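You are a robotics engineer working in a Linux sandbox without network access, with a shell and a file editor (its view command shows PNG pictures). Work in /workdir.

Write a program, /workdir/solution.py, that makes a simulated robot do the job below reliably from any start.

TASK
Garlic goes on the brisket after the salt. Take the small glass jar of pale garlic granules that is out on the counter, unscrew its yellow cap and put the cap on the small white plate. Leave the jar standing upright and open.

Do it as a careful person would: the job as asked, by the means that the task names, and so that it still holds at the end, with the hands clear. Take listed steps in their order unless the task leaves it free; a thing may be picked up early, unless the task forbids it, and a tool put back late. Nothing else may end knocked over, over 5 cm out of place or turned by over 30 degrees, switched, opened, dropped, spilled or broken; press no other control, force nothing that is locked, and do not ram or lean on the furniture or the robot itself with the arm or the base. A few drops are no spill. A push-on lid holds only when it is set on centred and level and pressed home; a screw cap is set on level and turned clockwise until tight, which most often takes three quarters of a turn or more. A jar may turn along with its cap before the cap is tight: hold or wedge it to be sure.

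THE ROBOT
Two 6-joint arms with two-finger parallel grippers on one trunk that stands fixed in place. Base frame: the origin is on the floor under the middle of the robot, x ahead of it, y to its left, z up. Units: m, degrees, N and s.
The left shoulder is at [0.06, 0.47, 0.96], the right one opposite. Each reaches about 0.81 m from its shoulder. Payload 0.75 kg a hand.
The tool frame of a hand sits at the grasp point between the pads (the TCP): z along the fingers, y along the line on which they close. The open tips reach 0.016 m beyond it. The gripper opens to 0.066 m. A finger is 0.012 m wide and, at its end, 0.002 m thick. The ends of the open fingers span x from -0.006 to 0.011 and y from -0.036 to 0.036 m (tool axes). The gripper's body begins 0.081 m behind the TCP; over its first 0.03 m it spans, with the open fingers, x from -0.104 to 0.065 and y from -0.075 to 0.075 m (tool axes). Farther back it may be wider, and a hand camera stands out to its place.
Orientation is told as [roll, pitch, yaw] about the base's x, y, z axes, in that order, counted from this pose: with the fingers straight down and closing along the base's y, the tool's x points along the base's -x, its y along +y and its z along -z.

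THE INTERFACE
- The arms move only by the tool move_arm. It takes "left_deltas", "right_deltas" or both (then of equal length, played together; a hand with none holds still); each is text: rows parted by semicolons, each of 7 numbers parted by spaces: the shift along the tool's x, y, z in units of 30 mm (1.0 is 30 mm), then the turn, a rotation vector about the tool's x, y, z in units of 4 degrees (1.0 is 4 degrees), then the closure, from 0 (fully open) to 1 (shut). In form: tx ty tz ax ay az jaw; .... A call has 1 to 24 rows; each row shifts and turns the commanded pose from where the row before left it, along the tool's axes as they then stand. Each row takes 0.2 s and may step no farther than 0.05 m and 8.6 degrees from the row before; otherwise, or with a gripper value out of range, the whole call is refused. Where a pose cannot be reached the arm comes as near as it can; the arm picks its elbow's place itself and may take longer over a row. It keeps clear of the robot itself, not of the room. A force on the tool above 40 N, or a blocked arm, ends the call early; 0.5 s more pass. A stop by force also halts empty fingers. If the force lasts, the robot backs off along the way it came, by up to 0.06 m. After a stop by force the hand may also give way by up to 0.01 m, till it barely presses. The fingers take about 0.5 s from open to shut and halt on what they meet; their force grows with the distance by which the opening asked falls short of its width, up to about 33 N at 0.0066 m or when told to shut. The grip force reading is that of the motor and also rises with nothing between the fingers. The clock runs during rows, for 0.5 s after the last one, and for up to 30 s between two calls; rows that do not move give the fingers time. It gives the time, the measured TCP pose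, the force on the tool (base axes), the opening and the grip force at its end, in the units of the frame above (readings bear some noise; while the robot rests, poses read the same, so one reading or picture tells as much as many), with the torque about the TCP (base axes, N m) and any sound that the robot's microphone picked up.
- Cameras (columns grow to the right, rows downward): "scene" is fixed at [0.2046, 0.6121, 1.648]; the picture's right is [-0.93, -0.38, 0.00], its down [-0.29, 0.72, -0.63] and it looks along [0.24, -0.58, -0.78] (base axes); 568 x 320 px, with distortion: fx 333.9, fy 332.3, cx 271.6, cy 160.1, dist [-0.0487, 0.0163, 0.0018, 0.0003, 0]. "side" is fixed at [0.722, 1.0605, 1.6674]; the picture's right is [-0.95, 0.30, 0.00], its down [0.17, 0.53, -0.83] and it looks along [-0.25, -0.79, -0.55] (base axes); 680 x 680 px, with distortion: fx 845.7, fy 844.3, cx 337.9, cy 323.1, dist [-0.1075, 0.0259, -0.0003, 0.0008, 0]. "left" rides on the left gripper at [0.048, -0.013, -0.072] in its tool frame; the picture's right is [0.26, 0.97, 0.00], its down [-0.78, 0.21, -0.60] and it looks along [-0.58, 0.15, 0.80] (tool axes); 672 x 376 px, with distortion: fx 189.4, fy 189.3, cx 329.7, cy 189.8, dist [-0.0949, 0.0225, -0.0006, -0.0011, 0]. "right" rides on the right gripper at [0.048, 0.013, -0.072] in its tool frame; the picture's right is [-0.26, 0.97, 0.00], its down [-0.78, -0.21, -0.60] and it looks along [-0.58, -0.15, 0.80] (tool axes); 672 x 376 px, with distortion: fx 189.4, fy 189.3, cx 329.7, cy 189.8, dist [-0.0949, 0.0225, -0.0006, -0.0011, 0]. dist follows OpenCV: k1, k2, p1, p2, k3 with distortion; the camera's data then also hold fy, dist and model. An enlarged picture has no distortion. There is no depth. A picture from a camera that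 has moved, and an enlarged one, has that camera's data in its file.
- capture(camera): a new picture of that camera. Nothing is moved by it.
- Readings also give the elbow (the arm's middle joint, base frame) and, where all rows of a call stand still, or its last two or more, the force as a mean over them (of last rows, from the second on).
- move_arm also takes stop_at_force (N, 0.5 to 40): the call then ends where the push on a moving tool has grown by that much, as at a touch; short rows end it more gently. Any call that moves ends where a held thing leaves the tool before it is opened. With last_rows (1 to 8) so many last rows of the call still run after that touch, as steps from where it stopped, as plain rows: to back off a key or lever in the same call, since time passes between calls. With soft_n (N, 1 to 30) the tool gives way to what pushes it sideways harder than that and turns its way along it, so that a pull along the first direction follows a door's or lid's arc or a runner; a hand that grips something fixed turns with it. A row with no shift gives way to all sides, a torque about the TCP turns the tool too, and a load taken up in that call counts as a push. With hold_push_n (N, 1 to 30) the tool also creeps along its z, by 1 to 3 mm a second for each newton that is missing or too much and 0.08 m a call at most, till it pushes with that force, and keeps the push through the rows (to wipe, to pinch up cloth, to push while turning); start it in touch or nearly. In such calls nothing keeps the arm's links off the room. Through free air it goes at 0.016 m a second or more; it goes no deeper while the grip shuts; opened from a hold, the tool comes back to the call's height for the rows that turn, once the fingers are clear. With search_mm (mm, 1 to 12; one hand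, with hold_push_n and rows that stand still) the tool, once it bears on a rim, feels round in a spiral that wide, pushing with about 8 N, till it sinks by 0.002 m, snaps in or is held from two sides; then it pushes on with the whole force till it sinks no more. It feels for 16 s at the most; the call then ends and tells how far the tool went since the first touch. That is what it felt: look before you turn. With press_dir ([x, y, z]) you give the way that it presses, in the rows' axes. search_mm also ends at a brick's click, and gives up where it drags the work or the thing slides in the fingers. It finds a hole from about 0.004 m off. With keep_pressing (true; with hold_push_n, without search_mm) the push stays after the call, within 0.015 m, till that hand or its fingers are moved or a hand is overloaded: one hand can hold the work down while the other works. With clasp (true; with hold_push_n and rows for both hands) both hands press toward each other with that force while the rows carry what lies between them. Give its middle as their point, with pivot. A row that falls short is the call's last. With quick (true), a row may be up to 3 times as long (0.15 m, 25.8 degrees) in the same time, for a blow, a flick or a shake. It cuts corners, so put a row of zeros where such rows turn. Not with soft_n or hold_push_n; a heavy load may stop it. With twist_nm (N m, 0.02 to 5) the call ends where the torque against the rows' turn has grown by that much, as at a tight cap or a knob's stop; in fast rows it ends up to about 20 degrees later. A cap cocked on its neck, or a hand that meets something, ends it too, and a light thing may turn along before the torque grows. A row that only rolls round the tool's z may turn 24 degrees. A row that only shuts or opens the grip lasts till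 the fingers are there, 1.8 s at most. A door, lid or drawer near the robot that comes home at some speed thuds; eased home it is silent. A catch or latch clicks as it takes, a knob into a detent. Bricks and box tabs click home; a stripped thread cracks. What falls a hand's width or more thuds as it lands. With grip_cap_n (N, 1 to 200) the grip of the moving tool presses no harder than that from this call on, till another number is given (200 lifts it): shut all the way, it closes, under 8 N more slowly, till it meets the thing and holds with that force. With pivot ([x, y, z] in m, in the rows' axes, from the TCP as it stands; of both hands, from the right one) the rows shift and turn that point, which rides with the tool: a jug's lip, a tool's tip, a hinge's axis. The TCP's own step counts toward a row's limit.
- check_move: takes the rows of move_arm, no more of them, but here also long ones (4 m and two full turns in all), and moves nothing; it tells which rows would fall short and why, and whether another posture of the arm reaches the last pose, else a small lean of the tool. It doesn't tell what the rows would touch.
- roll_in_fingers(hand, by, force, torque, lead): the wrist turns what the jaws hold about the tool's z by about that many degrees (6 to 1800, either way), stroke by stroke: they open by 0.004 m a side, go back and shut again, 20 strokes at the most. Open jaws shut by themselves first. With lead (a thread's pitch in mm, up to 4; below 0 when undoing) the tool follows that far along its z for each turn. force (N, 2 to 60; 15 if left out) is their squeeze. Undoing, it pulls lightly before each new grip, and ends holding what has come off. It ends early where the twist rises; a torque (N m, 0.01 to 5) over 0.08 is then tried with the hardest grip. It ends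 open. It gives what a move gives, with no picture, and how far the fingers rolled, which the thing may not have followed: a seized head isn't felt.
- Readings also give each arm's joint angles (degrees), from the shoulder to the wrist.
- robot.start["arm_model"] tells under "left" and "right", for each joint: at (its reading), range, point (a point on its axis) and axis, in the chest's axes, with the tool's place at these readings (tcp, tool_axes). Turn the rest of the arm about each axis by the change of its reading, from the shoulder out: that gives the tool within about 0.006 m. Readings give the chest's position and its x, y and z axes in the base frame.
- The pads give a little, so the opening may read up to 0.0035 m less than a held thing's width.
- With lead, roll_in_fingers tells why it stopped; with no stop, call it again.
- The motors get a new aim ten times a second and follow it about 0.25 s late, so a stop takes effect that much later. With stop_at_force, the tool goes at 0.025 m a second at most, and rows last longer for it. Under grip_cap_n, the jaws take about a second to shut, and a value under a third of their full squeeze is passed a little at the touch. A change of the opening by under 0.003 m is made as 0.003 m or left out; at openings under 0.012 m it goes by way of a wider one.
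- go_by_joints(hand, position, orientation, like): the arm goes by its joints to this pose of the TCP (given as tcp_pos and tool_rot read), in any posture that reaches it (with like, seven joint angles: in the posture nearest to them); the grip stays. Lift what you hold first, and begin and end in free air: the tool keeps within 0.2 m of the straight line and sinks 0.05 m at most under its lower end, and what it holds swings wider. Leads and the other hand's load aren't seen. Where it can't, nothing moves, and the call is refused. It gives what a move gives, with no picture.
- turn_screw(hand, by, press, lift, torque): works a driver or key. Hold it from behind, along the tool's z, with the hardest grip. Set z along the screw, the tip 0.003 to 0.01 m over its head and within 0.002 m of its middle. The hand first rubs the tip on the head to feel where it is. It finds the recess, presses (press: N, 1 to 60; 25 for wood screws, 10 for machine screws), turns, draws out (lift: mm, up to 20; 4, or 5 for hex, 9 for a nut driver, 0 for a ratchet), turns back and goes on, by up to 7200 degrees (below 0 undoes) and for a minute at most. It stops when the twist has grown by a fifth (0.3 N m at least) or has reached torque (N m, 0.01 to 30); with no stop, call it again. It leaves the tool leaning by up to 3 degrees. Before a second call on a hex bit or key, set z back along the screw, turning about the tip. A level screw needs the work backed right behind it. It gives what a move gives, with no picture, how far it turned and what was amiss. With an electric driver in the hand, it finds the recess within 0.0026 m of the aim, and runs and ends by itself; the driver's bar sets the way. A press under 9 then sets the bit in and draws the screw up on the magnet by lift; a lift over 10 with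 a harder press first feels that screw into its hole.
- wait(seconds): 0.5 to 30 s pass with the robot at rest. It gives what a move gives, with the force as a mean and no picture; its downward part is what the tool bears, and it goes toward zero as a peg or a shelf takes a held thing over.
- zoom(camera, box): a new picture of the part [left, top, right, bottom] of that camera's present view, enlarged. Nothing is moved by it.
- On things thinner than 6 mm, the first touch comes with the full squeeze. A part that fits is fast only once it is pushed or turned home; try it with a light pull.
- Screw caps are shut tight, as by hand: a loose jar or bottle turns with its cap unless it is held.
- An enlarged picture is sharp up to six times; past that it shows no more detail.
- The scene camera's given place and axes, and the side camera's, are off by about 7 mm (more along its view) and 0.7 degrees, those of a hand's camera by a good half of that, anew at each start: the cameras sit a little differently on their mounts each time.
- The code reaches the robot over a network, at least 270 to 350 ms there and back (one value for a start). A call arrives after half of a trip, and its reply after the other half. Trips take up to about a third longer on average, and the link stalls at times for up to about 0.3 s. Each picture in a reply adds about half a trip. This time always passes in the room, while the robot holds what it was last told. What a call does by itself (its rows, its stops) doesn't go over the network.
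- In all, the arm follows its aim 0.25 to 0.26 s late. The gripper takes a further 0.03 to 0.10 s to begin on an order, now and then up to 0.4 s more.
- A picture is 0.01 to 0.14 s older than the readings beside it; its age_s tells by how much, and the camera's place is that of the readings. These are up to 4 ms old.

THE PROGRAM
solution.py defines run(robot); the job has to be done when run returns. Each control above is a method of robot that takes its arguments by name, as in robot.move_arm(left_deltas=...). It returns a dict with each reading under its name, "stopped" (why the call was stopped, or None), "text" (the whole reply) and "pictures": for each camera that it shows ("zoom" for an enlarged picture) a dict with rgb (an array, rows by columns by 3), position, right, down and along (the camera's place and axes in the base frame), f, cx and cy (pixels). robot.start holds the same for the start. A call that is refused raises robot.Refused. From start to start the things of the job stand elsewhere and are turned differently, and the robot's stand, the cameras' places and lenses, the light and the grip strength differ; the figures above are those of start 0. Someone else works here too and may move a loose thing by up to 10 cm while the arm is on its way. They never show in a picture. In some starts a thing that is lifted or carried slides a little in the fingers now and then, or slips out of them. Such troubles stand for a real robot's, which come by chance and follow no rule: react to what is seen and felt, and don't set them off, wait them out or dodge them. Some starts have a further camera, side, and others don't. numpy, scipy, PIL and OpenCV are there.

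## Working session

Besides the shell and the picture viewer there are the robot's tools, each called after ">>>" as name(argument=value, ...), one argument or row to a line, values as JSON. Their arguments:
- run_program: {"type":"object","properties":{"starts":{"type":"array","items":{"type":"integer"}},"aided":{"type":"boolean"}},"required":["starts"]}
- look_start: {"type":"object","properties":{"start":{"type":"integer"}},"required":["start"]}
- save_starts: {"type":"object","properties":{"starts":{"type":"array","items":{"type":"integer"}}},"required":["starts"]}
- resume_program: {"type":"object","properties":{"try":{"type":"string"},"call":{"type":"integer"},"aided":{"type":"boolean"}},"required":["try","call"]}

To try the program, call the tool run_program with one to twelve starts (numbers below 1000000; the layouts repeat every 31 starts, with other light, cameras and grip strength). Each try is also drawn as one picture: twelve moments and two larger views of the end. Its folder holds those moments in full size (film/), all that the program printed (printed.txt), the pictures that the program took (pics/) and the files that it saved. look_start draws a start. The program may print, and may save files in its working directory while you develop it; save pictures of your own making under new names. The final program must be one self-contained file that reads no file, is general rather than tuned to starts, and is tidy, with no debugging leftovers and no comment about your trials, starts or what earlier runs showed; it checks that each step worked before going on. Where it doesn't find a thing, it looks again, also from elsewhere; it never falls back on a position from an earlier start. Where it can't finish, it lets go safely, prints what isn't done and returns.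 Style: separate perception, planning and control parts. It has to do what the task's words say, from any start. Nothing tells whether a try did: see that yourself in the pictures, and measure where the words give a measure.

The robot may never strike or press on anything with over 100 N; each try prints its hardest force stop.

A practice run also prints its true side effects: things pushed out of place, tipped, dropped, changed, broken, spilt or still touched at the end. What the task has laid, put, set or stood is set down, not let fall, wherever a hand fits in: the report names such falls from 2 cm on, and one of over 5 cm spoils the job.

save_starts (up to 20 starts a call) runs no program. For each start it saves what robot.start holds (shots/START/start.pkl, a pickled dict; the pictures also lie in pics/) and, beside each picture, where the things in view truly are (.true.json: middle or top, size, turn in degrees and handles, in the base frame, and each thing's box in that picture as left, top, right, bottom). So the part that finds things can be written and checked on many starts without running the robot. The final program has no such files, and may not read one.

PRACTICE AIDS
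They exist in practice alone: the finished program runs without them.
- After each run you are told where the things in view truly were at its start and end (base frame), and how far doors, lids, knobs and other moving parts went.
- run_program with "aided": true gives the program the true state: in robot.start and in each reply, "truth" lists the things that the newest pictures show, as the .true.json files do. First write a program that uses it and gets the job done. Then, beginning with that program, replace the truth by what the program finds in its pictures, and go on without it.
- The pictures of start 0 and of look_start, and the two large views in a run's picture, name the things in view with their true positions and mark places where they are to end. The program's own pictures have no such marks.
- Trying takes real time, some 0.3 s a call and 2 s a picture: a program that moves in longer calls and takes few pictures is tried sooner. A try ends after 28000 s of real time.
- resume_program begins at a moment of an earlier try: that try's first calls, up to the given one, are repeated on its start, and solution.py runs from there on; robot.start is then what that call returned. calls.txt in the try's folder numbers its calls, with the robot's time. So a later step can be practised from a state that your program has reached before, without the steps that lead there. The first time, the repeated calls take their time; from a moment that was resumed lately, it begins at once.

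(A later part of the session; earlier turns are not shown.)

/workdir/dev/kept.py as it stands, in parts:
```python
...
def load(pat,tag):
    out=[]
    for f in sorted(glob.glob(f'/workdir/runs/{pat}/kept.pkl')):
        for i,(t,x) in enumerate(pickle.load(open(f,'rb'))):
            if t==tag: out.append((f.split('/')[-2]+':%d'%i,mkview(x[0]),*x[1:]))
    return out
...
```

```bash
cd /workdir && cat src/50_job.py dev/spy.py dev/build.sh dev/brief.sh dev/sheet.py
```

```text
LOOKOUTS = (((0.30, 0.42, 1.17), -45), ((0.32, 0.22, 1.19), -40), ((0.30, 0.60, 1.17), -60))
APPROACH_STAGES = ((0.13, 0.09), (0.08, 0.02), (0.04, 0.0), (0.0, 0.0))    # short by, over by
CARRY_HEIGHT = 0.025
STROKE = 80.0


class Job:
    def __init__(self, robot):
        self.rig = Rig(robot)
        self.holder, self.opener = self.rig.right, self.rig.left
        self.held = None

    def park_opener(self, lookout=0):
        place, facing = LOOKOUTS[lookout]
        self.opener.move(Pose(np.array(place), hand_axes(-UP, heading(facing))))

    def fixed_views(self):
        return (View(self.rig.picture(name)) for name in self.rig.fixed_cameras)

    def search(self, find, what):
        for lookout in range(len(LOOKOUTS)):
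            self.park_opener(lookout)
            found = [result for result in map(find, self.fixed_views()) if result is not None]
            for arm in (self.opener, self.holder):
                found = found or [result for result in [find(arm.view())] if result is not None]
            if found:
                if lookout:
                    self.park_opener()
                return found
        raise Unfinished(f"{what} could not be found")

    def take_jar(self):
        arm = self.holder
        cap = cap_over(self.search(find_jar, "the jar")[0])
        ahead = approach_for(cap.centre)
        first = side_grip(cap, ahead, *APPROACH_STAGES[0])
        arm.move(Pose(first.place + 0.07 * UP, hand_axes(-UP, ahead)))
        arm.move(shifted(first, 0.04 * UP))
        stage = 0
        for _ in range(16):
            back, up = APPROACH_STAGES[stage]
            arm.settle(side_grip(cap, ahead, back, up), 0.003 + 0.04 * back, 0.012 + 0.1 * back)
            seen = arm.find_cap(cap, 0.16)
            if seen is None:
                raise Unfinished("the jar was lost from sight")
            shift, cap = np.linalg.norm(seen.centre - cap.centre), seen
            if shift > 0.008 + 0.3 * back:
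                note('MOVED', shift, stage)  #DBG
                arm.move(shifted(arm.pose, (APPROACH_STAGES[0][1] - up) * UP))
                stage, ahead = 0, approach_for(cap.centre)
            elif back > 0:
                stage += 1
            else:
                break
        else:
            raise Unfinished("the jar could not be reached")
        arm.set_jaw(1)
        if not arm.holds(JAR_RADIUS):
            raise Unfinished("the jar was missed")
        self.held = cap_in(arm.pose, arm.find_cap(cap, 0.02) or cap)

    def check_jar(self):
        if not self.holder.holds(JAR_RADIUS):
            raise Unfinished("the jar slipped")

    def jar_in_hand(self):
        return cap_at(self.holder.pose, self.held)

    def bring_jar(self):
        arm = self.holder
        layout = max(self.search(read_counter, "the plate"), key=lambda found: found.clarity)
        offset = foot_of(self.jar_in_hand()) - layout.jar
        self.plate = layout.plate + offset
        station = plan_station(layout.jar, layout.plate, layout.edge)
        note('layout', layout, 'station', station, 'offset', offset)  #DBG
        foot = station.foot + offset
        arm.settle(shifted(arm.pose, CARRY_HEIGHT * UP), 0.006)
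        self.check_jar()
        arm.settle(carrying_pose(self.held, foot, UP, CARRY_HEIGHT), 0.006)
        self.check_jar()
        arm.touch_down()
        foot = foot_of(self.jar_in_hand())
        self.foot = foot
        arm.settle(carrying_pose(self.held, foot, station.axis, 0.004), 0.004)
        arm.touch_down()
        self.check_jar()
        self.held = cap_in(arm.pose, arm.find_cap(self.jar_in_hand(), 0.03) or self.jar_in_hand())

    def unscrew(self):
        arm = self.opener
        cap, back = self.jar_in_hand(), -self.holder.pose.axes[:, 2]
        inward = unit(across(SHOULDERS["left"] - cap.centre, UP))
        arm.settle(shifted(top_grip(cap, back, HOVER + 0.05), 0.08 * inward), 0.01, 0.03)
        first = arm.find_cap(cap, 0.08)
        arm.settle(top_grip(first, back, HOVER + 0.005), 0.005)
        cap = arm.find_cap(first, 0.03)
        axis = unit(first.axis + cap.axis)
        back = turn(axis, -STROKE / 2) @ back
        for stroke in range(1, 13):
            arm.settle(top_grip(Cap(cap.centre, axis), back), 0.004, 0.01)
            cap = arm.find_cap(Cap(cap.centre, axis), 0.03)
            arm.settle(top_grip(Cap(cap.centre, axis), back), 0.002, 0.01)
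            arm.set_jaw(1)
            note('GRIP', arm.gap, self.holder.gap, self.holder.pose.place)  #DBG
            arm.play([[0, 0, -0.003, 0, 0, -STROKE / 40, 1]] * 10)
            if stroke * STROKE >= 270 and self.cap_lifts(axis):
                return
            arm.set_jaw(0)
        raise Unfinished("the cap does not come off")

    def cap_lifts(self, axis):
        def apart():
            return (self.opener.pose.place - self.holder.pose.place) @ axis

        before = apart()
        for _ in range(3):
            self.opener.play([[0, 0, -0.17, 0, 0, 0, 1]] * 3)
            note('PULL', apart() - before, self.holder.pose.place)  #DBG
            if apart() - before > 0.008:
                self.opener.settle(shifted(self.opener.pose, (0.026 - apart() + before) * axis), 0.004)
                return True
        return False

    def put_cap(self):
        arm = self.opener
        inward = unit(across(SHOULDERS["left"] - arm.pose.place, UP))
        arm.move(shifted(arm.pose, 0.07 * inward + 0.015 * UP))
        self.holder.settle(carrying_pose(self.held, self.foot, UP, 0.004), 0.004)
        self.holder.touch_down()
        plate = self.plate
        for up in (0.12, 0.06):
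            goal = over_plate(plate, up)
            goal = shifted(goal, 0.5 * up * goal.axes[:, 0])
            if up > 0.1:
                arm.move(Pose(goal.place, hand_axes(goal.axes[:, 2], -goal.axes[:, 0] - arm.pose.axes[:, 0])))
            arm.settle(goal, 0.008, 0.03)
            view = arm.view()
            found = find_plate(view)
            keep('plate', view, plate, found, arm.pose)  #DBG
            note('plate', plate, found, arm.gap)  #DBG
            plate = found[0]
        arm.settle(over_plate(plate, 0.025), 0.004)
        arm.touch_down()
        note('DOWN', arm.pose.place, arm.gap)  #DBG
        cap = Cap(arm.pose.place + arm.pose.axes @ CAP_IN_HAND, UP)
        arm.set_jaw(0)
        goal = over_plate(plate, 0.04)
        arm.settle(goal, 0.008)
        arm.move(within_reach("left", shifted(goal, 0.05 * UP + 0.04 * goal.axes[:, 0])))
        arm.find_cap(cap, 0.05, False)

    def leave_jar(self):
        arm = self.holder
        jar = self.jar_in_hand()
        ahead = arm.pose.axes[:, 2]
        arm.set_jaw(0)
        start = arm.pose
        for back in (0.015, 0.03, 0.05):
            arm.settle(shifted(start, -back * unit(across(ahead, UP)) + 0.1 * back * UP), 0.005, 0.01)
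        arm.move(shifted(arm.pose, -0.05 * unit(across(ahead, UP)) + 0.04 * UP))
        keep('end', arm.view(), jar, None, arm.pose)  #DBG


def run(robot):
    job = Job(robot)
    try:
        job.take_jar()
        job.bring_jar()
        job.unscrew()
        job.put_cap()
        job.leave_jar()
    except Unfinished as trouble:
        print("Not done:", trouble)


import pickle as _pickle, time as _time
np.set_printoptions(suppress=True, precision=4, linewidth=200)
_LOG = []; _CALLS = []
def note(*a):
    with open('log.txt', 'a') as f: print(*a, file=f)
def keep(tag, *things):
    _LOG.append((tag, things))
def rv(R): return np.degrees(Rotation.from_matrix(R).as_rotvec()).round(1)
class _Spy:
    def __init__(s, robot):
        s.r = robot; s.start = robot.start; s.Refused = robot.Refused; s.n = 0; s.truth = None
    def __getattr__(s, name):
        def f(**k):
            r = getattr(s.r, name)(**k); s.n += 1
            if 'truth' in r and r.get('pictures'):
                s.truth = {t['name']: t for t in r['truth']}
                note('   truth', {n: (t['centre'], t['tilt'], t['yaw']) for n, t in s.truth.items() if n in ('lid', 'spice jar', 'side plate')})
            if name != 'check_move' and 't' in r: _CALLS.append((name, k, {a: b for a, b in r.items() if a not in ('pictures', 'text', 'truth')}))
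            hs = [h for h in ('left', 'right') if h + '_deltas' in k or k.get('hand') == h]
            ks = {a: (len(b.split(';')) if 'deltas' in a else b) for a, b in k.items()}
            line = '#%d %s %s t=%s' % (s.n, name, ks, r.get('t'))
            if name == 'check_move' or name == 'roll_in_fingers': line += ' ' + r['text'][:900].replace('\n', ' | ')
            if name != 'check_move':
              for h in hs:
                line += '\n      %s %s %s F%s T%s gap %s %s q%s' % (h[0], r[h + '_tcp_pos'], r[h + '_tool_rot'], r[h + '_force'], r[h + '_wrist_torque'], r[h + '_finger_gap'], r[h + '_finger_force'], [round(q) for q in r[h + '_joint angles']])
            if r.get('stopped'): line += ' STOPPED ' + str(r['stopped'])
            if 'sound' in r: line += ' SOUND ' + str(r['sound'])
            note(line)
            return r
        return f
_run = run
def run(robot):
    try:
        _run(_Spy(robot))
    except Exception:
        import traceback; note(traceback.format_exc()); print(traceback.format_exc()[-600:])
    finally:
        _pickle.dump(({a: b for a, b in robot.start.items() if a != 'pictures'}, _CALLS), open('calls.pkl', 'wb'))
        if _LOG:
            def plain(x):
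                if isinstance(x, View): return {'View': {k: (v.astype('uint8') if k == 'rgb' else v) for k, v in x.__dict__.items()}}
                if isinstance(x, (tuple, list)): return [plain(y) for y in x]
                return x
            _pickle.dump([(t, plain(x)) for t, x in _LOG], open('kept.pkl', 'wb'))
#!/bin/bash
# build.sh [experiment file] : dev build of solution.py
cd /workdir; cat src/10_head.py src/20_perception.py src/30_planning.py src/40_control.py ${1:-src/50_job.py} dev/spy.py > solution.py; python -m py_compile solution.py
#!/bin/bash
for d in "$@"; do echo "== $d"; grep -E "^(seen|MOVED|GRIP|PULL|DOWN|plate|layout|Trace|[A-Z][a-zA-Z]*Error)|STOPPED|SOUND" $d/log.txt | sed -E 's/array|np.float64//g; s/([0-9]\.[0-9]{3})[0-9]+/\1/g; s/ +/ /g' | cut -c1-${W:-230}; done
import sys,cv2,numpy as np,glob
d=sys.argv[1]; names=sys.argv[2:]; ims=[]
for n in names:
    f=glob.glob(f'{d}/pics/{int(n):03d}_*.png')[0]; im=cv2.imread(f); im=(255*(im/255.)**.7).astype('uint8')
    k=min(440/im.shape[0],440/im.shape[1]); im=cv2.resize(im,None,fx=k,fy=k,interpolation=cv2.INTER_AREA); t=np.zeros((440,440,3),'uint8'); t[:im.shape[0],:im.shape[1]]=im[:440,:440]
    cv2.putText(t,n,(5,20),0,.6,(0,255,0),2); ims.append(t)
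while len(ims)%3: ims.append(0*ims[0])
cv2.imwrite('pics/t.png',np.vstack([np.hstack(ims[i:i+3]) for i in range(0,len(ims),3)]))
```

```bash
cd /workdir && ls runs | tail -15; d=$(ls -d runs/009_start29*); ls $d $d/film | head -40; W=260 dev/brief.sh $d
```

```text
007_start5
007_start6
008_start10
008_start11
008_start6
009_start0
009_start1
009_start17
009_start2
009_start29
009_start3
009_start4
009_start7
009_start8
009_start9
runs/009_start29:
calls.pkl
calls.txt
film
film.png
kept.pkl
log.txt
pics
printed.txt
solution.py

runs/009_start29/film:
00_0s.png
01_18s.png
02_30s.png
03_45s.png
04_66s.png
05_77s.png
06_93s.png
07_104s.png
08_126s.png
09_151s.png
10_169s.png
11_197s.png
== runs/009_start29
seen right (([-13.246, -10.889, -4.333]), ([ 0.600, -2.099, 57.254]), ([ 25.639, -6.896, 125.076]))
seen right (([ 1.682, -4.730, -0.551]), ([ 1.315, -1.992, 57.246 ]), ([-38.515, -7.135, 72.923]))
seen right (([ 0.492 , -0.689, 0.301]), ([ 1.055, -2.274 , 57.240]), ([-48.485, 1.090, 27.332]))
seen right (([0.105, 0.413 , 0.513]), ([ 1.083, -2.366, 57.236]), ([-41.519, 1.415, -11.601]))
seen right (([ 0.042, -2.724, -0.184]), ([ 1.334 , -2.395, 57.230]), ([-41.440, -0.101, -11.433]))
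layout Layout(jar=([ 0.422, -0.199, 0.91 ]), plate=([0.372, 0.011, 0.91 ]), edge=(0.296), clarity=np.float32(0.915)) station Station(foot=([ 0.366, -0.155, 0.91 ]), axis=([-0.226, 0.462, 0.857])) offset [-0.013 -0.012 -0.004]
seen right (([ 11.978, -4.905, -11.531]), ([-11.730, 26.245, 49.561]), ([-29.246 , -1.993, 0.742 ]))
seen left (([-2.135, 6.697, -2.916]), ([-16.529, 23.251, 49.688]), ([ 2.654, 68.644, 124.594]))
seen left (([ 0.233, -0.479, 0.765]), ([-15.576, 27.362, 47.869]), ([ 2.499, 1.565, 43.391 ]))
seen left (([ 1.547 , -2.068, 0.744 ]), ([-13.712, 26.080, 49.138]), ([2.878, 4.155, 9.566]))
GRIP 0.037 0.041 [ 0.347 -0.139 0.973]
 l [0.338, -0.116, 1.001] [27.6, 15.8, -176.8] F[4.9, -12.6, 3.9] T[0.27, 0.1, 0.31] gap 0.037 32.5 q[66, 43, 0, 41, -4, 65, -114] STOPPED stopped in row 5 (left hand): the arm was blocked (hand on the other arm); the commanded pose is now the measured one
seen left (([ 1.839, -1.061, -0.049 ]), ([-12.754, 26.856 , 48.978]), ([ 4.062, -0.507, 10.783]))
GRIP 0.038 0.041 [ 0.345 -0.137 0.972]
 l [0.346, -0.114, 1.000] [27.6, 14.5, -173.5] F[2.9, -5.5, 1.9] T[0.12, -0.05, 0.06] gap 0.037 32.6 q[65, 44, 0, 39, -4, 66, -111] STOPPED stopped in row 6 (left hand): the arm was blocked (hand on the other arm); the commanded pose is now the measured one
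seen left (([0.318, 6.218, 0.973]), ([-9.457, 26.482, 49.920]), ([ 2.161, -2.461, 3.602]))
GRIP 0.039 0.042 [ 0.343 -0.135 0.972 ]
 l [0.348, -0.109, 1.009] [29.9, 12.4, -166.9] F[7.1, -15.8, 6.3] T[0.32, 0.09, 0.12] gap 0.038 28.6 q[65, 42, 0, 42, -5, 65, -104] STOPPED stopped in row 7 (left hand): the arm was blocked (hand on the other arm); the commanded pose is now the measured one
seen left (([3.189, 0.950, 2.238 ]), ([-9.622, 22.513, 51.801]), ([ 6.431, -0.211, 5.602]))
GRIP 0.039 0.042 [ 0.343 -0.135 0.973 ]
 l [0.351, -0.107, 1.006] [30.3, 9.9, -163.1] F[2.5, -7.1, 2.0] T[0.3, -0.01, 0.12] gap 0.037 26.0 q[64, 42, 0, 42, -4, 65, -101] STOPPED stopped in row 7 (left hand): the arm was blocked (hand on the other arm); the commanded pose is now the measured one
PULL -0.000 [ 0.340 -0.132 0.971]
 l [0.346, -0.102, 1.007] [29.5, 9.7, -163.3] F[-2.1, 3.6, -0.9] T[0.42, 0.04, 0.08] gap 0.037 32.8 q[65, 40, 0, 44, -5, 65, -100] STOPPED stopped in row 3 (left hand): the force on the tool passed its limit at 40 N (the readings are from after the stop); the 
PULL -0.000 [ 0.337 -0.128 0.972 ]
PULL -0.000 [ 0.335 -0.127 0.972]
seen left (([-4.992, 6.352 , -4.210]), ([-9.590, 26.544, 49.861]), ([-6.110, -6.981, 8.949]))
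GRIP 0.040 0.042 [ 0.336 -0.128 0.971]
 l [0.346, -0.098, 1.005] [31.1, 6.9, -157.5] F[5.2, -12.1, 5.0] T[0.39, 0.08, 0.09] gap 0.037 32.9 q[65, 38, 0, 48, -5, 62, -94] STOPPED stopped in row 8 (left hand): the arm was blocked (hand on the other arm); the commanded pose is now the measured one
PULL -0.000 [ 0.333 -0.125 0.972]
 l [0.339, -0.091, 1.006] [29.8, 6.6, -157.5] F[-1.5, 2.5, 0.4] T[0.36, 0.05, 0.08] gap 0.037 33.4 q[65, 37, 0, 51, -5, 62, -93] STOPPED stopped in row 3 (left hand): the force on the tool passed its limit at 40 N (the readings are from after the stop); the co
PULL -0.000 [ 0.329 -0.119 0.974]
PULL -0.000 [ 0.327 -0.117 0.974 ]
seen left (([-4.333, 11.405, -2.730]), ([-11.770, 26.576, 49.375]), ([-4.595, -9.304, 3.109]))
GRIP 0.040 0.042 [ 0.33 -0.121 0.971]
 l [0.354, -0.082, 1.005] [31.4, -6.0, -135.3] F[-0.4, 2.3, -0.4] T[0.11, 0.02, 0.03] gap 0.0 25.5 q[63, 35, 0, 54, -5, 59, -69] STOPPED stopped in row 9 (left hand): the held thing left the tool; the commanded pose is now the measured one
PULL -0.000 [ 0.337 -0.130 0.972]
PULL 0.015 [ 0.337 -0.130 0.972]
plate [ 0.358 -0.001 0.905] None 0.0
Traceback (most recent call last):
TypeError: 'NoneType' object is not subscriptable
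```

View /workdir/runs/009_start29/film.png

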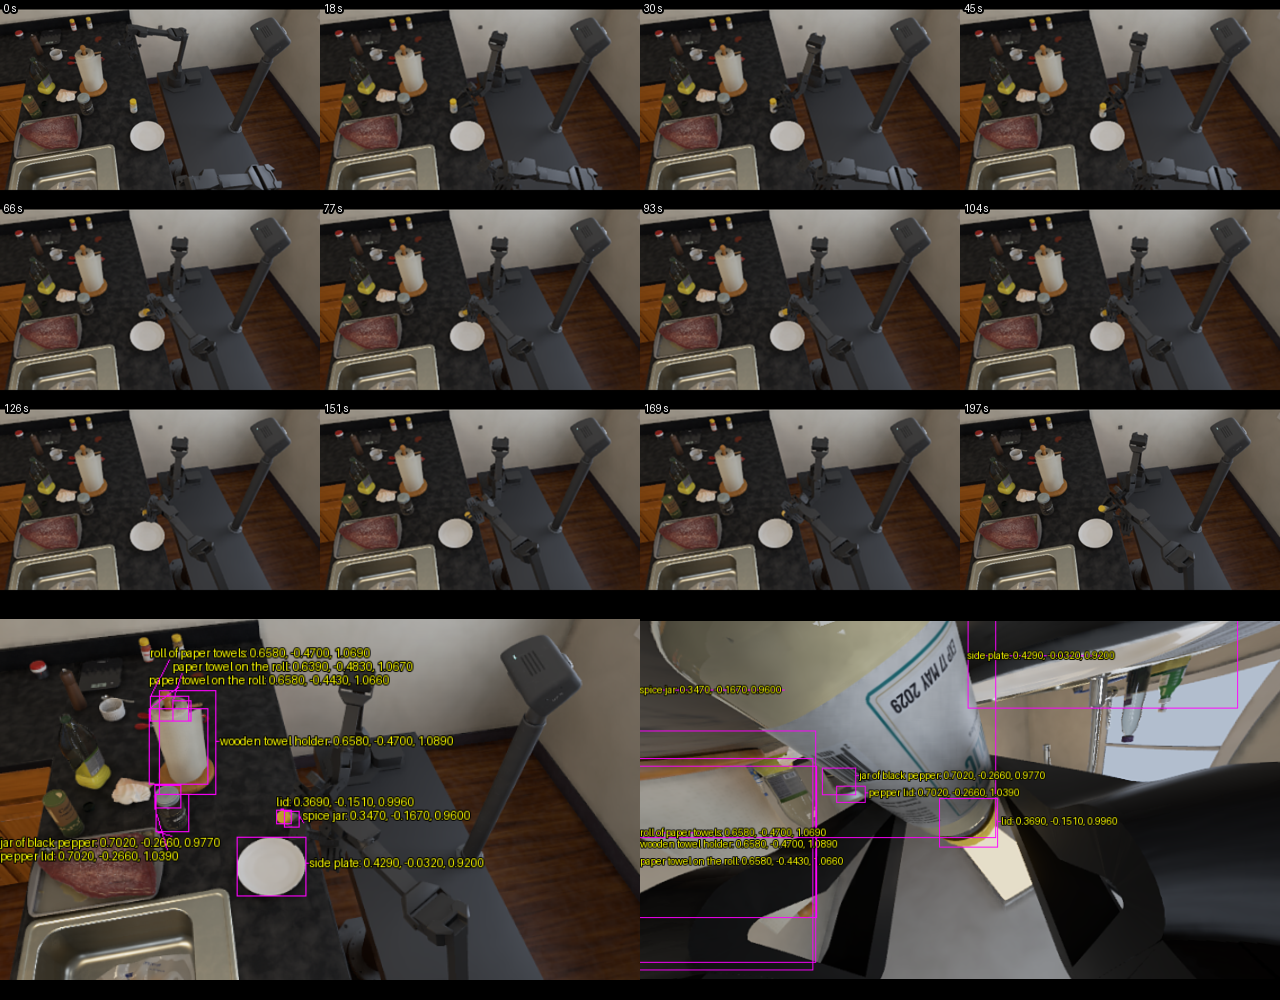

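```bash
cd /workdir && cat runs/009_start29/log.txt | sed -E 's/ +/ /g' | cut -c1-210 | sed -n '55,135p'
```

```text
layout Layout(jar=array([ 0.4227, -0.1998, 0.91 ]), plate=array([0.372, 0.011, 0.91 ]), edge=np.float64(0.29600000000000004), clarity=np.float32(0.9156338)) station Station(foot=array([ 0.366, -0.155, 0.91 ]), 
#23 move_arm {'right_deltas': 2} t=32.9
 r [0.4082, -0.216, 0.9775] [6.5, -73.5, 8.4] F[-1.1, -0.2, -10.1] T[0.04, -0.26, -0.18] gap 0.0424 0.3 q[51, 1, 0, 138, -125, 44, 148]
#24 move_arm {'right_deltas': 4} t=34.7
 r [0.355, -0.1665, 0.9847] [0.3, -74.9, 24.0] F[6.6, 10.0, -5.5] T[-0.06, 0.31, 0.24] gap 0.0416 32.7 q[62, -1, 0, 139, -124, 45, 145]
#25 move_arm {'right_deltas': 12, 'hold_push_n': 2, 'press_dir': [0.9654726308792253, -0.0013639921851746895, 0.26050093771129973]} t=38.0
 r [0.3547, -0.1673, 0.9808] [2.2, -76.0, 22.0] F[1.9, 0.8, 5.6] T[-0.11, 0.38, 0.15] gap 0.0416 33.3 q[62, 0, 0, 140, -126, 47, 148]
#26 move_arm {'right_deltas': 12, 'hold_push_n': 2, 'press_dir': [0.9702957262759966, -0.009286851542370939, 0.24174357894050957]} t=41.3
 r [0.3551, -0.1663, 0.9774] [3.3, -76.6, 21.1] F[0.8, 1.2, 8.2] T[-0.08, 0.45, 0.11] gap 0.0416 33.1 q[62, 1, 0, 140, -128, 49, 150]
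#27 move_arm {'right_deltas': 12, 'hold_push_n': 2, 'press_dir': [0.9727758782093964, -0.013340342564560903, 0.2313636229708499]} t=44.6
 r [0.3552, -0.1664, 0.9774] [3.4, -76.7, 21.0] F[1.3, 0.6, 6.7] T[0.0, 0.31, 0.07] gap 0.0416 32.7 q[62, 1, 0, 140, -128, 49, 151]
#28 move_arm {'right_deltas': 6} t=46.6
 r [0.3435, -0.1454, 0.9771] [-66.2, -55.1, 86.6] F[-2.8, -12.3, 1.3] T[0.0, 0.28, 0.33] gap 0.0412 32.9 q[70, 6, 0, 133, -110, 57, 109]
#29 move_arm {'right_deltas': 1} t=47.8
 r [0.3453, -0.1412, 0.9848] [-67.7, -55.5, 87.3] F[-2.2, -10.1, 2.5] T[-0.04, 0.38, 0.19] gap 0.0412 32.8 q[70, 6, 0, 132, -109, 58, 107]
#30 move_arm {'right_deltas': 12, 'hold_push_n': 2, 'press_dir': [0.8241261886220158, 0.5240445549571753, 0.21492633539677292]} t=51.0
 r [0.3468, -0.1376, 0.9736] [-69.0, -56.3, 88.5] F[0.3, 1.9, 6.7] T[-0.11, 0.43, 0.11] gap 0.0412 33.1 q[70, 9, 0, 132, -112, 59, 112]
#31 move_arm {'right_deltas': 12, 'hold_push_n': 2, 'press_dir': [0.8319541221304826, 0.5179918972164991, 0.1988384597811757]} t=54.3
 r [0.3467, -0.1374, 0.9735] [-69.4, -56.2, 89.0] F[0.9, -1.3, 8.3] T[-0.15, 0.42, 0.09] gap 0.0412 33.7 q[70, 9, 0, 132, -112, 59, 112]
 truth {'spice jar': ([0.356, -0.142, 0.96], 34, -144.0), 'side plate': ([0.364, -0.001, 0.92], 0, 89.0), 'lid': ([0.344, -0.12, 0.997], 34, -144.0)}
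#32 zoom {'camera': 'right', 'box': [151, 16, 510, 376]} t=None
 share 0.90
seen right (array([ 11.9786, -4.9054, -11.5312]), array([-11.7307, 26.2452, 49.5619]), array([-29.246 , -1.9932, 0.742 ]))
#33 move_arm {'left_deltas': 20} t=60.1
 l [0.294, -0.0069, 1.071] [29.2, 0.9, -156.2] F[-6.1, 14.5, -4.4] T[0.42, 0.08, 0.04] gap 0.066 0.1 q[64, 15, 0, 73, 0, 63, -93]
 truth {'spice jar': ([0.356, -0.142, 0.96], 34, -144.0), 'side plate': ([0.364, -0.001, 0.92], 0, 89.0), 'lid': ([0.344, -0.12, 0.997], 34, -144.0)}
#34 zoom {'camera': 'left', 'box': [326, 58, 450, 181]} t=None
 share 0.98
seen left (array([-2.1355, 6.6979, -2.9169]), array([-16.5294, 23.2511, 49.6888]), array([ 2.6547, 68.6446, 124.5943]))
#35 move_arm {'left_deltas': 6} t=63.3
 l [0.3334, -0.104, 1.0315] [29.5, 5.2, -154.8] F[-10.3, 25.3, -9.2] T[-0.32, -0.03, -0.1] gap 0.066 0.0 q[66, 42, 0, 37, -6, 72, -90]
#36 move_arm {'left_deltas': 1} t=64.4
 l [0.3327, -0.1016, 1.0174] [28.0, 5.7, -154.4] F[10.6, -23.4, 7.4] T[0.32, 0.25, 0.0] gap 0.066 0.2 q[66, 42, 0, 39, -6, 72, -89]
#37 move_arm {'left_deltas': 1} t=65.5
 l [0.331, -0.1002, 1.0249] [28.6, 5.5, -154.4] F[11.3, -27.4, 5.3] T[0.26, -0.02, 0.0] gap 0.066 0.1 q[66, 41, 0, 40, -6, 71, -89]
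#38 move_arm {'left_deltas': 1} t=66.6
 l [0.3311, -0.0984, 1.0331] [29.6, 5.4, -154.0] F[14.3, -30.4, 8.1] T[0.3, 0.29, -0.01] gap 0.066 0.0 q[66, 39, 0, 41, -6, 70, -88]
 truth {'spice jar': ([0.356, -0.142, 0.96], 34, -144.0), 'side plate': ([0.364, -0.001, 0.92], 0, 89.0), 'lid': ([0.344, -0.12, 0.997], 34, -144.0)}
#39 zoom {'camera': 'left', 'box': [224, 23, 425, 223]} t=None
 share 0.98
seen left (array([ 0.2338, -0.4791, 0.7656]), array([-15.5765, 27.3623, 47.8694]), array([ 2.4994, 1.5659, 43.391 ]))
#40 move_arm {'left_deltas': 7} t=70.1
 l [0.3397, -0.1107, 1.031] [24.4, 24.1, 170.2] F[-6.7, 15.3, -3.4] T[-0.01, -0.07, 0.02] gap 0.066 0.0 q[66, 40, 0, 42, -5, 65, -129]
#41 move_arm {'left_deltas': 3} t=71.5
 l [0.3424, -0.113, 1.0105] [23.2, 23.2, 169.4] F[-12.8, 24.8, -1.9] T[-0.35, -0.11, -0.06] gap 0.066 0.1 q[65, 42, 0, 42, -4, 64, -129]
#42 move_arm {'left_deltas': 1} t=72.7
 l [0.3439, -0.1135, 1.0096] [23.5, 23.5, 169.6] F[4.1, -10.1, 14.7] T[-0.31, 0.19, -0.14] gap 0.066 0.1 q[65, 41, 0, 42, -4, 64, -129]
#43 move_arm {'left_deltas': 1} t=73.8
 l [0.3444, -0.1122, 1.0074] [23.4, 23.2, 170.1] F[8.1, -16.3, 19.2] T[-0.22, 0.23, -0.07] gap 0.066 0.0 q[65, 41, 0, 43, -5, 64, -129]
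#44 move_arm {'left_deltas': 1} t=74.9
 l [0.344, -0.11, 1.0029] [22.2, 22.7, 169.4] F[-8.5, 21.7, 4.8] T[-0.71, -0.25, 0.02] gap 0.066 0.0 q[65, 42, 0, 43, -5, 64, -129]
 truth {'spice jar': ([0.357, -0.143, 0.96], 34, -144.0), 'side plate': ([0.364, -0.001, 0.92], 0, 89.0), 'lid': ([0.345, -0.121, 0.997], 34, -144.0)}
#45 zoom {'camera': 'left', 'box': [198, 16, 453, 271]} t=None
 share 0.93
seen left (array([ 1.547 , -2.0684, 0.744 ]), array([-13.7126, 26.0805, 49.1383]), array([2.8784, 4.1555, 9.5661]))
#46 move_arm {'left_deltas': 1} t=77.0
 l [0.3449, -0.111, 1.0014] [21.7, 22.6, 168.9] F[-10.1, 28.1, 4.2] T[-0.83, 0.0, -0.1] gap 0.0652 0.1 q[65, 43, 0, 41, -4, 66, -130]
#47 move_arm {'left_deltas': 1} t=78.1
 l [0.3464, -0.113, 1.0011] [21.6, 22.6, 169.0] F[-6.5, 23.4, 7.4] T[-0.22, 0.07, -0.14] gap 0.065 0.1 q[65, 44, 0, 39, -5, 66, -130]
#48 move_arm {'left_deltas': 1} t=79.2
 l [0.3466, -0.1138, 1.001] [21.8, 22.7, 169.1] F[-1.0, 9.2, 11.4] T[0.13, 0.05, 0.02] gap 0.0648 0.0 q[65, 44, 0, 39, -5, 66, -130]
#49 move_arm {'left_deltas': 1} t=80.2
 l [0.3469, -0.1149, 1.0005] [22.6, 22.9, 169.6] F[8.7, -7.2, 18.8] T[-0.09, 0.06, -0.08] gap 0.0648 0.1 q[65, 43, 0, 40, -5, 65, -129]
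#50 move_arm {'left_deltas': 1} t=81.3
 l [0.347, -0.1149, 1.0003] [22.7, 22.9, 169.8] F[9.1, -5.7, 13.0] T[-0.77, -0.01, -0.07] gap 0.065 0.0 q[65, 43, 0, 41, -5, 65, -129]
#51 move_arm {'left_deltas': 1} t=82.5
 l [0.3462, -0.1134, 1.0003] [22.5, 22.8, 169.7] F[7.0, -2.9, 8.2] T[-0.34, -0.12, 0.22] gap 0.0656 0.1 q[65, 43, 0, 41, -5, 64, -129]
#52 move_arm {'left_deltas': 2} t=84.1
 l [0.3384, -0.1172, 0.9999] [22.5, 22.6, 168.6] F[-1.2, 11.7, 0.7] T[-0.6, -0.34, 0.05] gap 0.0376 33.0 q[66, 43, 0, 41, -4, 65, -129]
GRIP 0.0376 0.0412 [ 0.3477 -0.1395 0.9731]
#53 move_arm {'left_deltas': 10} t=85.9
 l [0.3382, -0.1166, 1.0012] [27.6, 15.8, -176.8] F[4.9, -12.6, 3.9] T[0.27, 0.1, 0.31] gap 0.0376 32.5 q[66, 43, 0, 41, -4, 65, -114] STOPPED stopped in row 5 (left hand): the arm was blocked (hand on the othe
#54 move_arm {'left_deltas': 2} t=87.8
 l [0.3398, -0.1153, 1.0001] [27.2, 15.9, -176.9] F[1.9, -2.2, 0.9] T[0.14, 0.05, 0.0] gap 0.0652 0.2 q[66, 43, 0, 42, -4, 65, -115]
#55 move_arm {'left_deltas': 3} t=89.3
 l [0.343, -0.1143, 1.005] [22.3, 23.1, 168.4] F[-6.4, 17.1, -6.5] T[-0.29, -0.05, 0.05] gap 0.0656 0.1 q[65, 43, 0, 41, -4, 65, -130]
 truth {'spice jar': ([0.358, -0.144, 0.96], 34, -143.0), 'side plate': ([0.364, -0.001, 0.92], 0, 89.0), 'lid': ([0.347, -0.122, 0.997], 34, -132.0)}
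#56 zoom {'camera': 'left', 'box': [193, 12, 448, 267]} t=None
 share 0.98
seen left (array([ 1.8394, -1.0615, -0.049 ]), array([-12.7545, 26.856 , 48.9784]), array([ 4.0628, -0.5079, 10.7837]))
#57 move_arm {'left_deltas': 1} t=91.3
```

```bash
cd /workdir && cat dev/fm2.py | head -40; python - <<'E'
import pickle,numpy as np
s,c=pickle.load(open('runs/009_start1/calls.pkl','rb'))
print(s.keys())
import pprint; pprint.pprint(s['arm_model'],width=200)
print(c[0])
E
```

```text
import sys,glob; sys.path.insert(0,'/workdir/dev')
from base import *
from scipy.optimize import least_squares
def intool(c,p,R):
    d=dict(c); d['position']=R.T@(c['position']-p)
    for k in('right','down','along'): d[k]=R.T@c[k]
    return d
pics=[]
for f in sorted(glob.glob('runs/005_*/geo.pkl')):
    o=pickle.load(open(f,'rb'))
    for h in('left','right'):
        pics.append((f,h,[(o[h,j][1],intool(o[h,j][2],*o[h,j][0])) for j in(0.0,0.8)]))
# params (mm): y0,k, Ax,Az,Bx,Bz,Cx,Cz,Dx(z=-42),Ex(z=-50),Kx(z=-35),Gx(z=-45), H y (z=-30), tip thickness
m0=np.array([0,.07,11,15.5,0.5,15.5,4.5,-3,12,-12,19,-19,19,1.0])
def model(m):
    y0,k,Ax,Az,Bx,Bz,Cx,Cz,Dx,Ex,Kx,Gx,Hy,th=m
    f=lambda x,z:[x,y0+k*(16-z),z]
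    Hx=Ax+(Kx-Ax)*(Az+30)/(Az+35)
    return np.array([f(Ax,Az),f(Bx,Bz),f(Cx,Cz),f(Dx,-42),f(Ex,-50),f(Kx,-35),f(Gx,-45),[Hx,Hy,-30],[Ax,y0+th,Az]])/1e3
edges=[(0,1),(1,6),(2,3),(2,4),(0,5),(8,7)]
def samples(M,gap,sides):
    P=[];T=[]
    for s in sides:
        Q=M*[1,s,1]+[0,s*gap/2,0]
        for i,j in edges:
            a,b=Q[i],Q[j]; n=5 if (i,j)==(0,1) else 12
            t=np.linspace(.15,.85,n)[:,None]; P.append(a+(b-a)*t); T.append((b-a)/np.linalg.norm(b-a)+0*t)
    return np.vstack(P),np.vstack(T)
def grads(c,sg):
    g=cv2.GaussianBlur(np.log(c['rgb'].astype('f4').mean(2)+12),(0,0),sg)
    return cv2.Sobel(g,-1,1,0)/8,cv2.Sobel(g,-1,0,1)/8
def normals(c,P,T):
    uv=proj(c,P); t=proj(c,P+T*1e-3)-uv; t/=np.linalg.norm(t,axis=1)[:,None]
    return uv,np.stack([-t[:,1],t[:,0]],1)
def score(c,P,T,gx,gy,off):
    uv,n=normals(c,P,T)
    U=proj(c,(P[None]-off[:,None]).reshape(-1,3)).reshape(len(off),-1,2).astype('f4')
    v=np.abs(cv2.remap(gx,U[...,0],U[...,1],1)*n[:,0]+cv2.remap(gy,U[...,0],U[...,1],1)*n[:,1])
    return np.sqrt(v).mean(1)
def search(c,gap,M):
dict_keys(['stopped', 'text', 't', 'left_tcp_pos', 'left_tool_rot', 'left_force', 'left_wrist_torque', 'left_finger_gap', 'left_finger_force', 'left_joint angles', 'left_elbow', 'right_tcp_pos', 'right_tool_rot', 'right_force', 'right_wrist_torque', 'right_finger_gap', 'right_finger_force', 'right_joint angles', 'right_elbow', 'chest position', 'chest axes', 'truth', 'arm_model'])
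{'left': {'at': [49.46, 3.11, 0.0, 75.29, 0.01, 102.17, 49.36],
          'axis': [[0.0, 0.0, -1.0], [0.76, 0.6499, 0.0], [0.0, 0.0, 0.0], [0.76, 0.6499, 0.0], [-0.6367, 0.7445, -0.2011], [0.76, 0.6499, -0.0003], [0.0067, -0.0074, 1.0]],
          'point': [[0.06, 0.47, -0.048], [0.06, 0.47, 0.0], [0.06, 0.47, 0.0], [0.1092, 0.4124, 0.2963], [0.2365, 0.2636, 0.3365], [0.3002, 0.1891, 0.3567], [0.2995, 0.1899, 0.2519]],
          'range': [[-175.0, 175.0], [-104.0, 70.0], [0.0, 0.0], [2.0, 178.0], [-175.0, 175.0], [-105.0, 126.0], [-175.0, 175.0]],
          'slides': [False, False, False, False, False, False, False],
          'tcp': [0.299, 0.1906, 0.1569],
          'tool_axes': [[-1.0, 0.001, 0.0059], [0.001, 1.0, 0.0074], [-0.0059, 0.0074, -1.0]]},
 'right': {'at': [59.89, 16.1, 0.0, 51.38, 0.03, 113.19, 59.86],
           'axis': [[0.0, 0.0, 1.0], [-0.8651, 0.5017, 0.0], [0.0, 0.0, 0.0], [-0.8651, 0.5017, 0.0], [0.4634, 0.7991, 0.383], [-0.8652, 0.5015, 0.0004], [-0.0063, -0.0099, -0.9999]],
           'point': [[0.06, -0.47, -0.0481], [0.06, -0.47, 0.0], [0.06, -0.47, 0.0], [0.1304, -0.3485, 0.2717], [0.2231, -0.1887, 0.3483], [0.2695, -0.1088, 0.3866], [0.2688, -0.1098, 0.2819]],
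           'range': [[-175.0, 175.0], [-104.0, 70.0], [0.0, 0.0], [2.0, 178.0], [-175.0, 175.0], [-105.0, 126.0], [-175.0, 175.0]],
           'slides': [False, False, False, False, False, False, False],
           'tcp': [0.2683, -0.1108, 0.1869],
           'tool_axes': [[-1.0, 0.0001, 0.0055], [0.0001, 1.0, -0.0099], [-0.0055, -0.0099, -0.9999]]}}
('move_arm', {'left_deltas': '-0.0001 0.9569 -0.2142 0.0082 -0.0138 1.4031 0.0000; 0.0933 0.9522 -0.2148 0.0082 -0.0138 1.4031 0.0000; 0.1857 0.9384 -0.2154 0.0082 -0.0138 1.4031 0.0000; 0.2764 0.9157 -0.2162 0.0082 -0.0138 1.4031 0.0000; 0.3644 0.8841 -0.2170 0.0082 -0.0138 1.4031 0.0000; 0.4489 0.8441 -0.2179 0.0082 -0.0138 1.4031 0.0000; 0.5291 0.7961 -0.2188 0.0082 -0.0138 1.4031 0.0000; 0.6042 0.7404 -0.2198 0.0082 -0.0138 1.4031 0.0000'}, {'stopped': None, 't': 3.0, 'left_tcp_pos': [0.3031, 0.4191, 1.164], 'left_tool_rot': [-0.9, 0.7, -44.7], 'left_force': [1.3, -1.4, -6.7], 'left_wrist_torque': [-0.02, -0.47, 0.04], 'left_finger_gap': 0.0659, 'left_finger_force': 0.1, 'left_joint angles': [11.5, -17.0, 0.0, 87.7, 0.4, 110.5, -33.2], 'left_elbow': [0.0302, 0.4762, 1.2639], 'right_tcp_pos': [0.2683, -0.1113, 1.1471], 'right_tool_rot': [-0.6, 0.4, 0.0], 'right_force': [-5.7, -9.7, -9.4], 'right_wrist_torque': [0.23, -0.23, -0.01], 'right_finger_gap': 0.0659, 'right_finger_force': 0.1, 'right_joint angles': [59.9, 16.1, 0.0, 51.3, 0.0, 113.4, 59.9], 'right_elbow': [0.1309, -0.348, 1.2322], "left joints allow a turn about the tool's z of": [140.0, -200.0], 'chest position': [-0.0, 0.0001, 0.9601], 'chest axes': [[1.0, 0.0, 0.0], [0.0, 1.0, 0.0], [0.0, 0.0, 1.0]]})
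```

```bash
cd /workdir && for s in 0 4; do grep -A22 '^layout' runs/009_start$s/log.txt | sed -E 's/ +/ /g' | cut -c1-190; done
```

```text
layout Layout(jar=array([0.5338, 0.0389, 0.91 ]), plate=array([0.501, 0.311, 0.91 ]), edge=np.float64(0.3500000000000001), clarity=np.float32(0.92625314)) station Station(foot=array([0.435, 
#20 move_arm {'right_deltas': 2} t=25.7
 r [0.5175, 0.0428, 0.9643] [-8.9, -73.0, 32.1] F[-0.1, 1.4, -6.1] T[0.04, -0.27, -0.36] gap 0.0409 33.0 q[57, 42, 0, 71, -95, 33, 105]
#21 move_arm {'right_deltas': 2} t=26.9
 r [0.5167, 0.0429, 0.975] [-7.5, -73.3, 31.0] F[5.0, 9.4, -8.1] T[0.01, -0.01, -0.35] gap 0.0409 33.3 q[57, 41, 0, 71, -94, 33, 104]
#22 move_arm {'right_deltas': 1} t=27.9
 r [0.5165, 0.0433, 0.9901] [-4.7, -74.8, 28.4] F[8.3, 13.2, -7.8] T[0.07, 0.16, 0.14] gap 0.0409 32.9 q[57, 40, 0, 71, -95, 33, 104]
#23 move_arm {'right_deltas': 7} t=30.3
 r [0.4201, 0.1367, 1.023] [2.9, -77.4, 34.3] F[-8.6, -18.0, 1.5] T[-0.01, -0.08, -0.39] gap 0.0353 33.1 q[67, 41, 0, 65, -92, 29, 100]
#24 move_arm {'right_deltas': 2} t=31.5
 r [0.4221, 0.1411, 1.0226] [0.6, -78.0, 37.4] F[-6.8, -14.5, 14.7] T[-0.35, -0.07, -0.48] gap 0.0353 33.1 q[67, 42, 0, 64, -93, 28, 100]
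#25 move_arm {'right_deltas': 2} t=32.8
 r [0.4231, 0.1411, 1.0224] [2.2, -78.1, 35.5] F[-1.8, -16.7, 24.7] T[-0.34, -0.26, 0.59] gap 0.0353 32.9 q[67, 42, 0, 64, -94, 29, 101]
#26 move_arm {'right_deltas': 2} t=34.0
 r [0.4234, 0.1407, 1.0223] [3.8, -77.9, 33.7] F[-1.4, -17.0, 32.9] T[-0.33, -0.78, 0.22] gap 0.0353 32.9 q[67, 42, 0, 63, -92, 29, 100]
#27 move_arm {'right_deltas': 2} t=35.3
 r [0.4229, 0.1405, 1.0227] [3.2, -77.9, 34.2] F[0.6, 2.2, 2.0] T[-0.03, 0.15, 0.05] gap 0.0353 33.2 q[67, 42, 0, 64, -93, 29, 100] STOPPED stopped in row 2 (right hand): the force on the to
layout Layout(jar=array([0.3888, 0.0512, 0.91 ]), plate=array([0.477, 0.221, 0.91 ]), edge=np.float64(0.30400000000000005), clarity=np.float32(0.8931229)) station Station(foot=array([0.374, 
#20 move_arm {'right_deltas': 2} t=28.4
 r [0.3929, 0.0472, 0.9685] [3.3, -67.1, 32.4] F[0.0, 1.6, -9.3] T[0.01, -0.27, -0.3] gap 0.0406 25.1 q[66, 27, 0, 93, -99, 28, 114]
#21 move_arm {'right_deltas': 2} t=29.6
 r [0.3914, 0.0484, 0.9879] [6.2, -68.3, 30.3] F[0.9, 5.2, -9.4] T[-0.01, -0.07, -0.34] gap 0.0406 26.1 q[66, 26, 0, 93, -98, 27, 113]
#22 move_arm {'right_deltas': 2} t=31.4
 r [0.3752, 0.0753, 1.0234] [5.2, -73.5, 33.2] F[-4.5, -13.2, 1.6] T[-0.05, 0.09, 0.21] gap 0.038 26.1 q[69, 26, 0, 89, -100, 29, 112]
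#23 move_arm {'right_deltas': 2} t=32.7
 r [0.3762, 0.0772, 1.0229] [1.6, -74.2, 36.7] F[-3.9, -13.3, 14.8] T[-0.01, 0.09, 0.19] gap 0.038 25.7 q[69, 26, 0, 88, -101, 30, 112]
#24 move_arm {'right_deltas': 2} t=34.0
 r [0.3766, 0.0777, 1.0227] [0.8, -74.0, 37.3] F[-6.5, -17.7, 22.5] T[-0.08, -0.7, -0.31] gap 0.038 26.4 q[69, 26, 0, 88, -100, 30, 112]
#25 move_arm {'right_deltas': 2} t=35.2
 r [0.3764, 0.0779, 1.0222] [2.6, -74.0, 35.5] F[-2.3, -5.0, 36.6] T[0.08, -0.57, -0.6] gap 0.038 25.8 q[69, 26, 0, 88, -100, 30, 112]
#26 move_arm {'right_deltas': 2} t=36.7
 r [0.3761, 0.0787, 1.0212] [4.7, -73.9, 33.7] F[0.5, -0.3, 1.0] T[0.0, 0.2, 0.21] gap 0.038 26.2 q[69, 26, 0, 88, -101, 30, 113] STOPPED stopped in row 2 (right hand): the force on the tool
#27 move_arm {'right_deltas': 12, 'hold_push_n': 2, 'press_dir': [0.9607791541575941, -0.022722749112853602, 0.27638215139363154]} t=40.0
 r [0.3758, 0.0796, 1.0207] [7.5, -75.4, 31.2] F[0.9, 0.1, 8.6] T[-0.05, 0.27, 0.3] gap 0.038 25.5 q[69, 27, 0, 89, -106, 30, 118]
#28 move_arm {'right_deltas': 1} t=41.3
 r [0.3768, 0.0814, 1.0213] [0.5, -70.9, 37.4] F[-7.5, -13.2, 3.1] T[0.01, -0.23, -0.33] gap 0.038 25.7 q[69, 27, 0, 85, -90, 29, 102]
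#29 move_arm {'right_deltas': 1} t=42.4
 r [0.3775, 0.0834, 1.0213] [-0.8, -70.4, 38.7] F[-7.8, -15.3, 1.0] T[-0.08, -0.14, -0.26] gap 0.038 26.0 q[69, 27, 0, 84, -88, 29, 99]
#30 move_arm {'right_deltas': 12, 'hold_push_n': 2, 'press_dir': [0.9420574527872966, 0.004683635311902357, 0.3354188712761632]} t=45.7
 r [0.3796, 0.085, 1.0214] [-0.6, -71.4, 38.5] F[-3.8, -5.9, 7.1] T[-0.05, -0.02, -0.26] gap 0.038 25.5 q[69, 28, 0, 84, -91, 29, 102]
```

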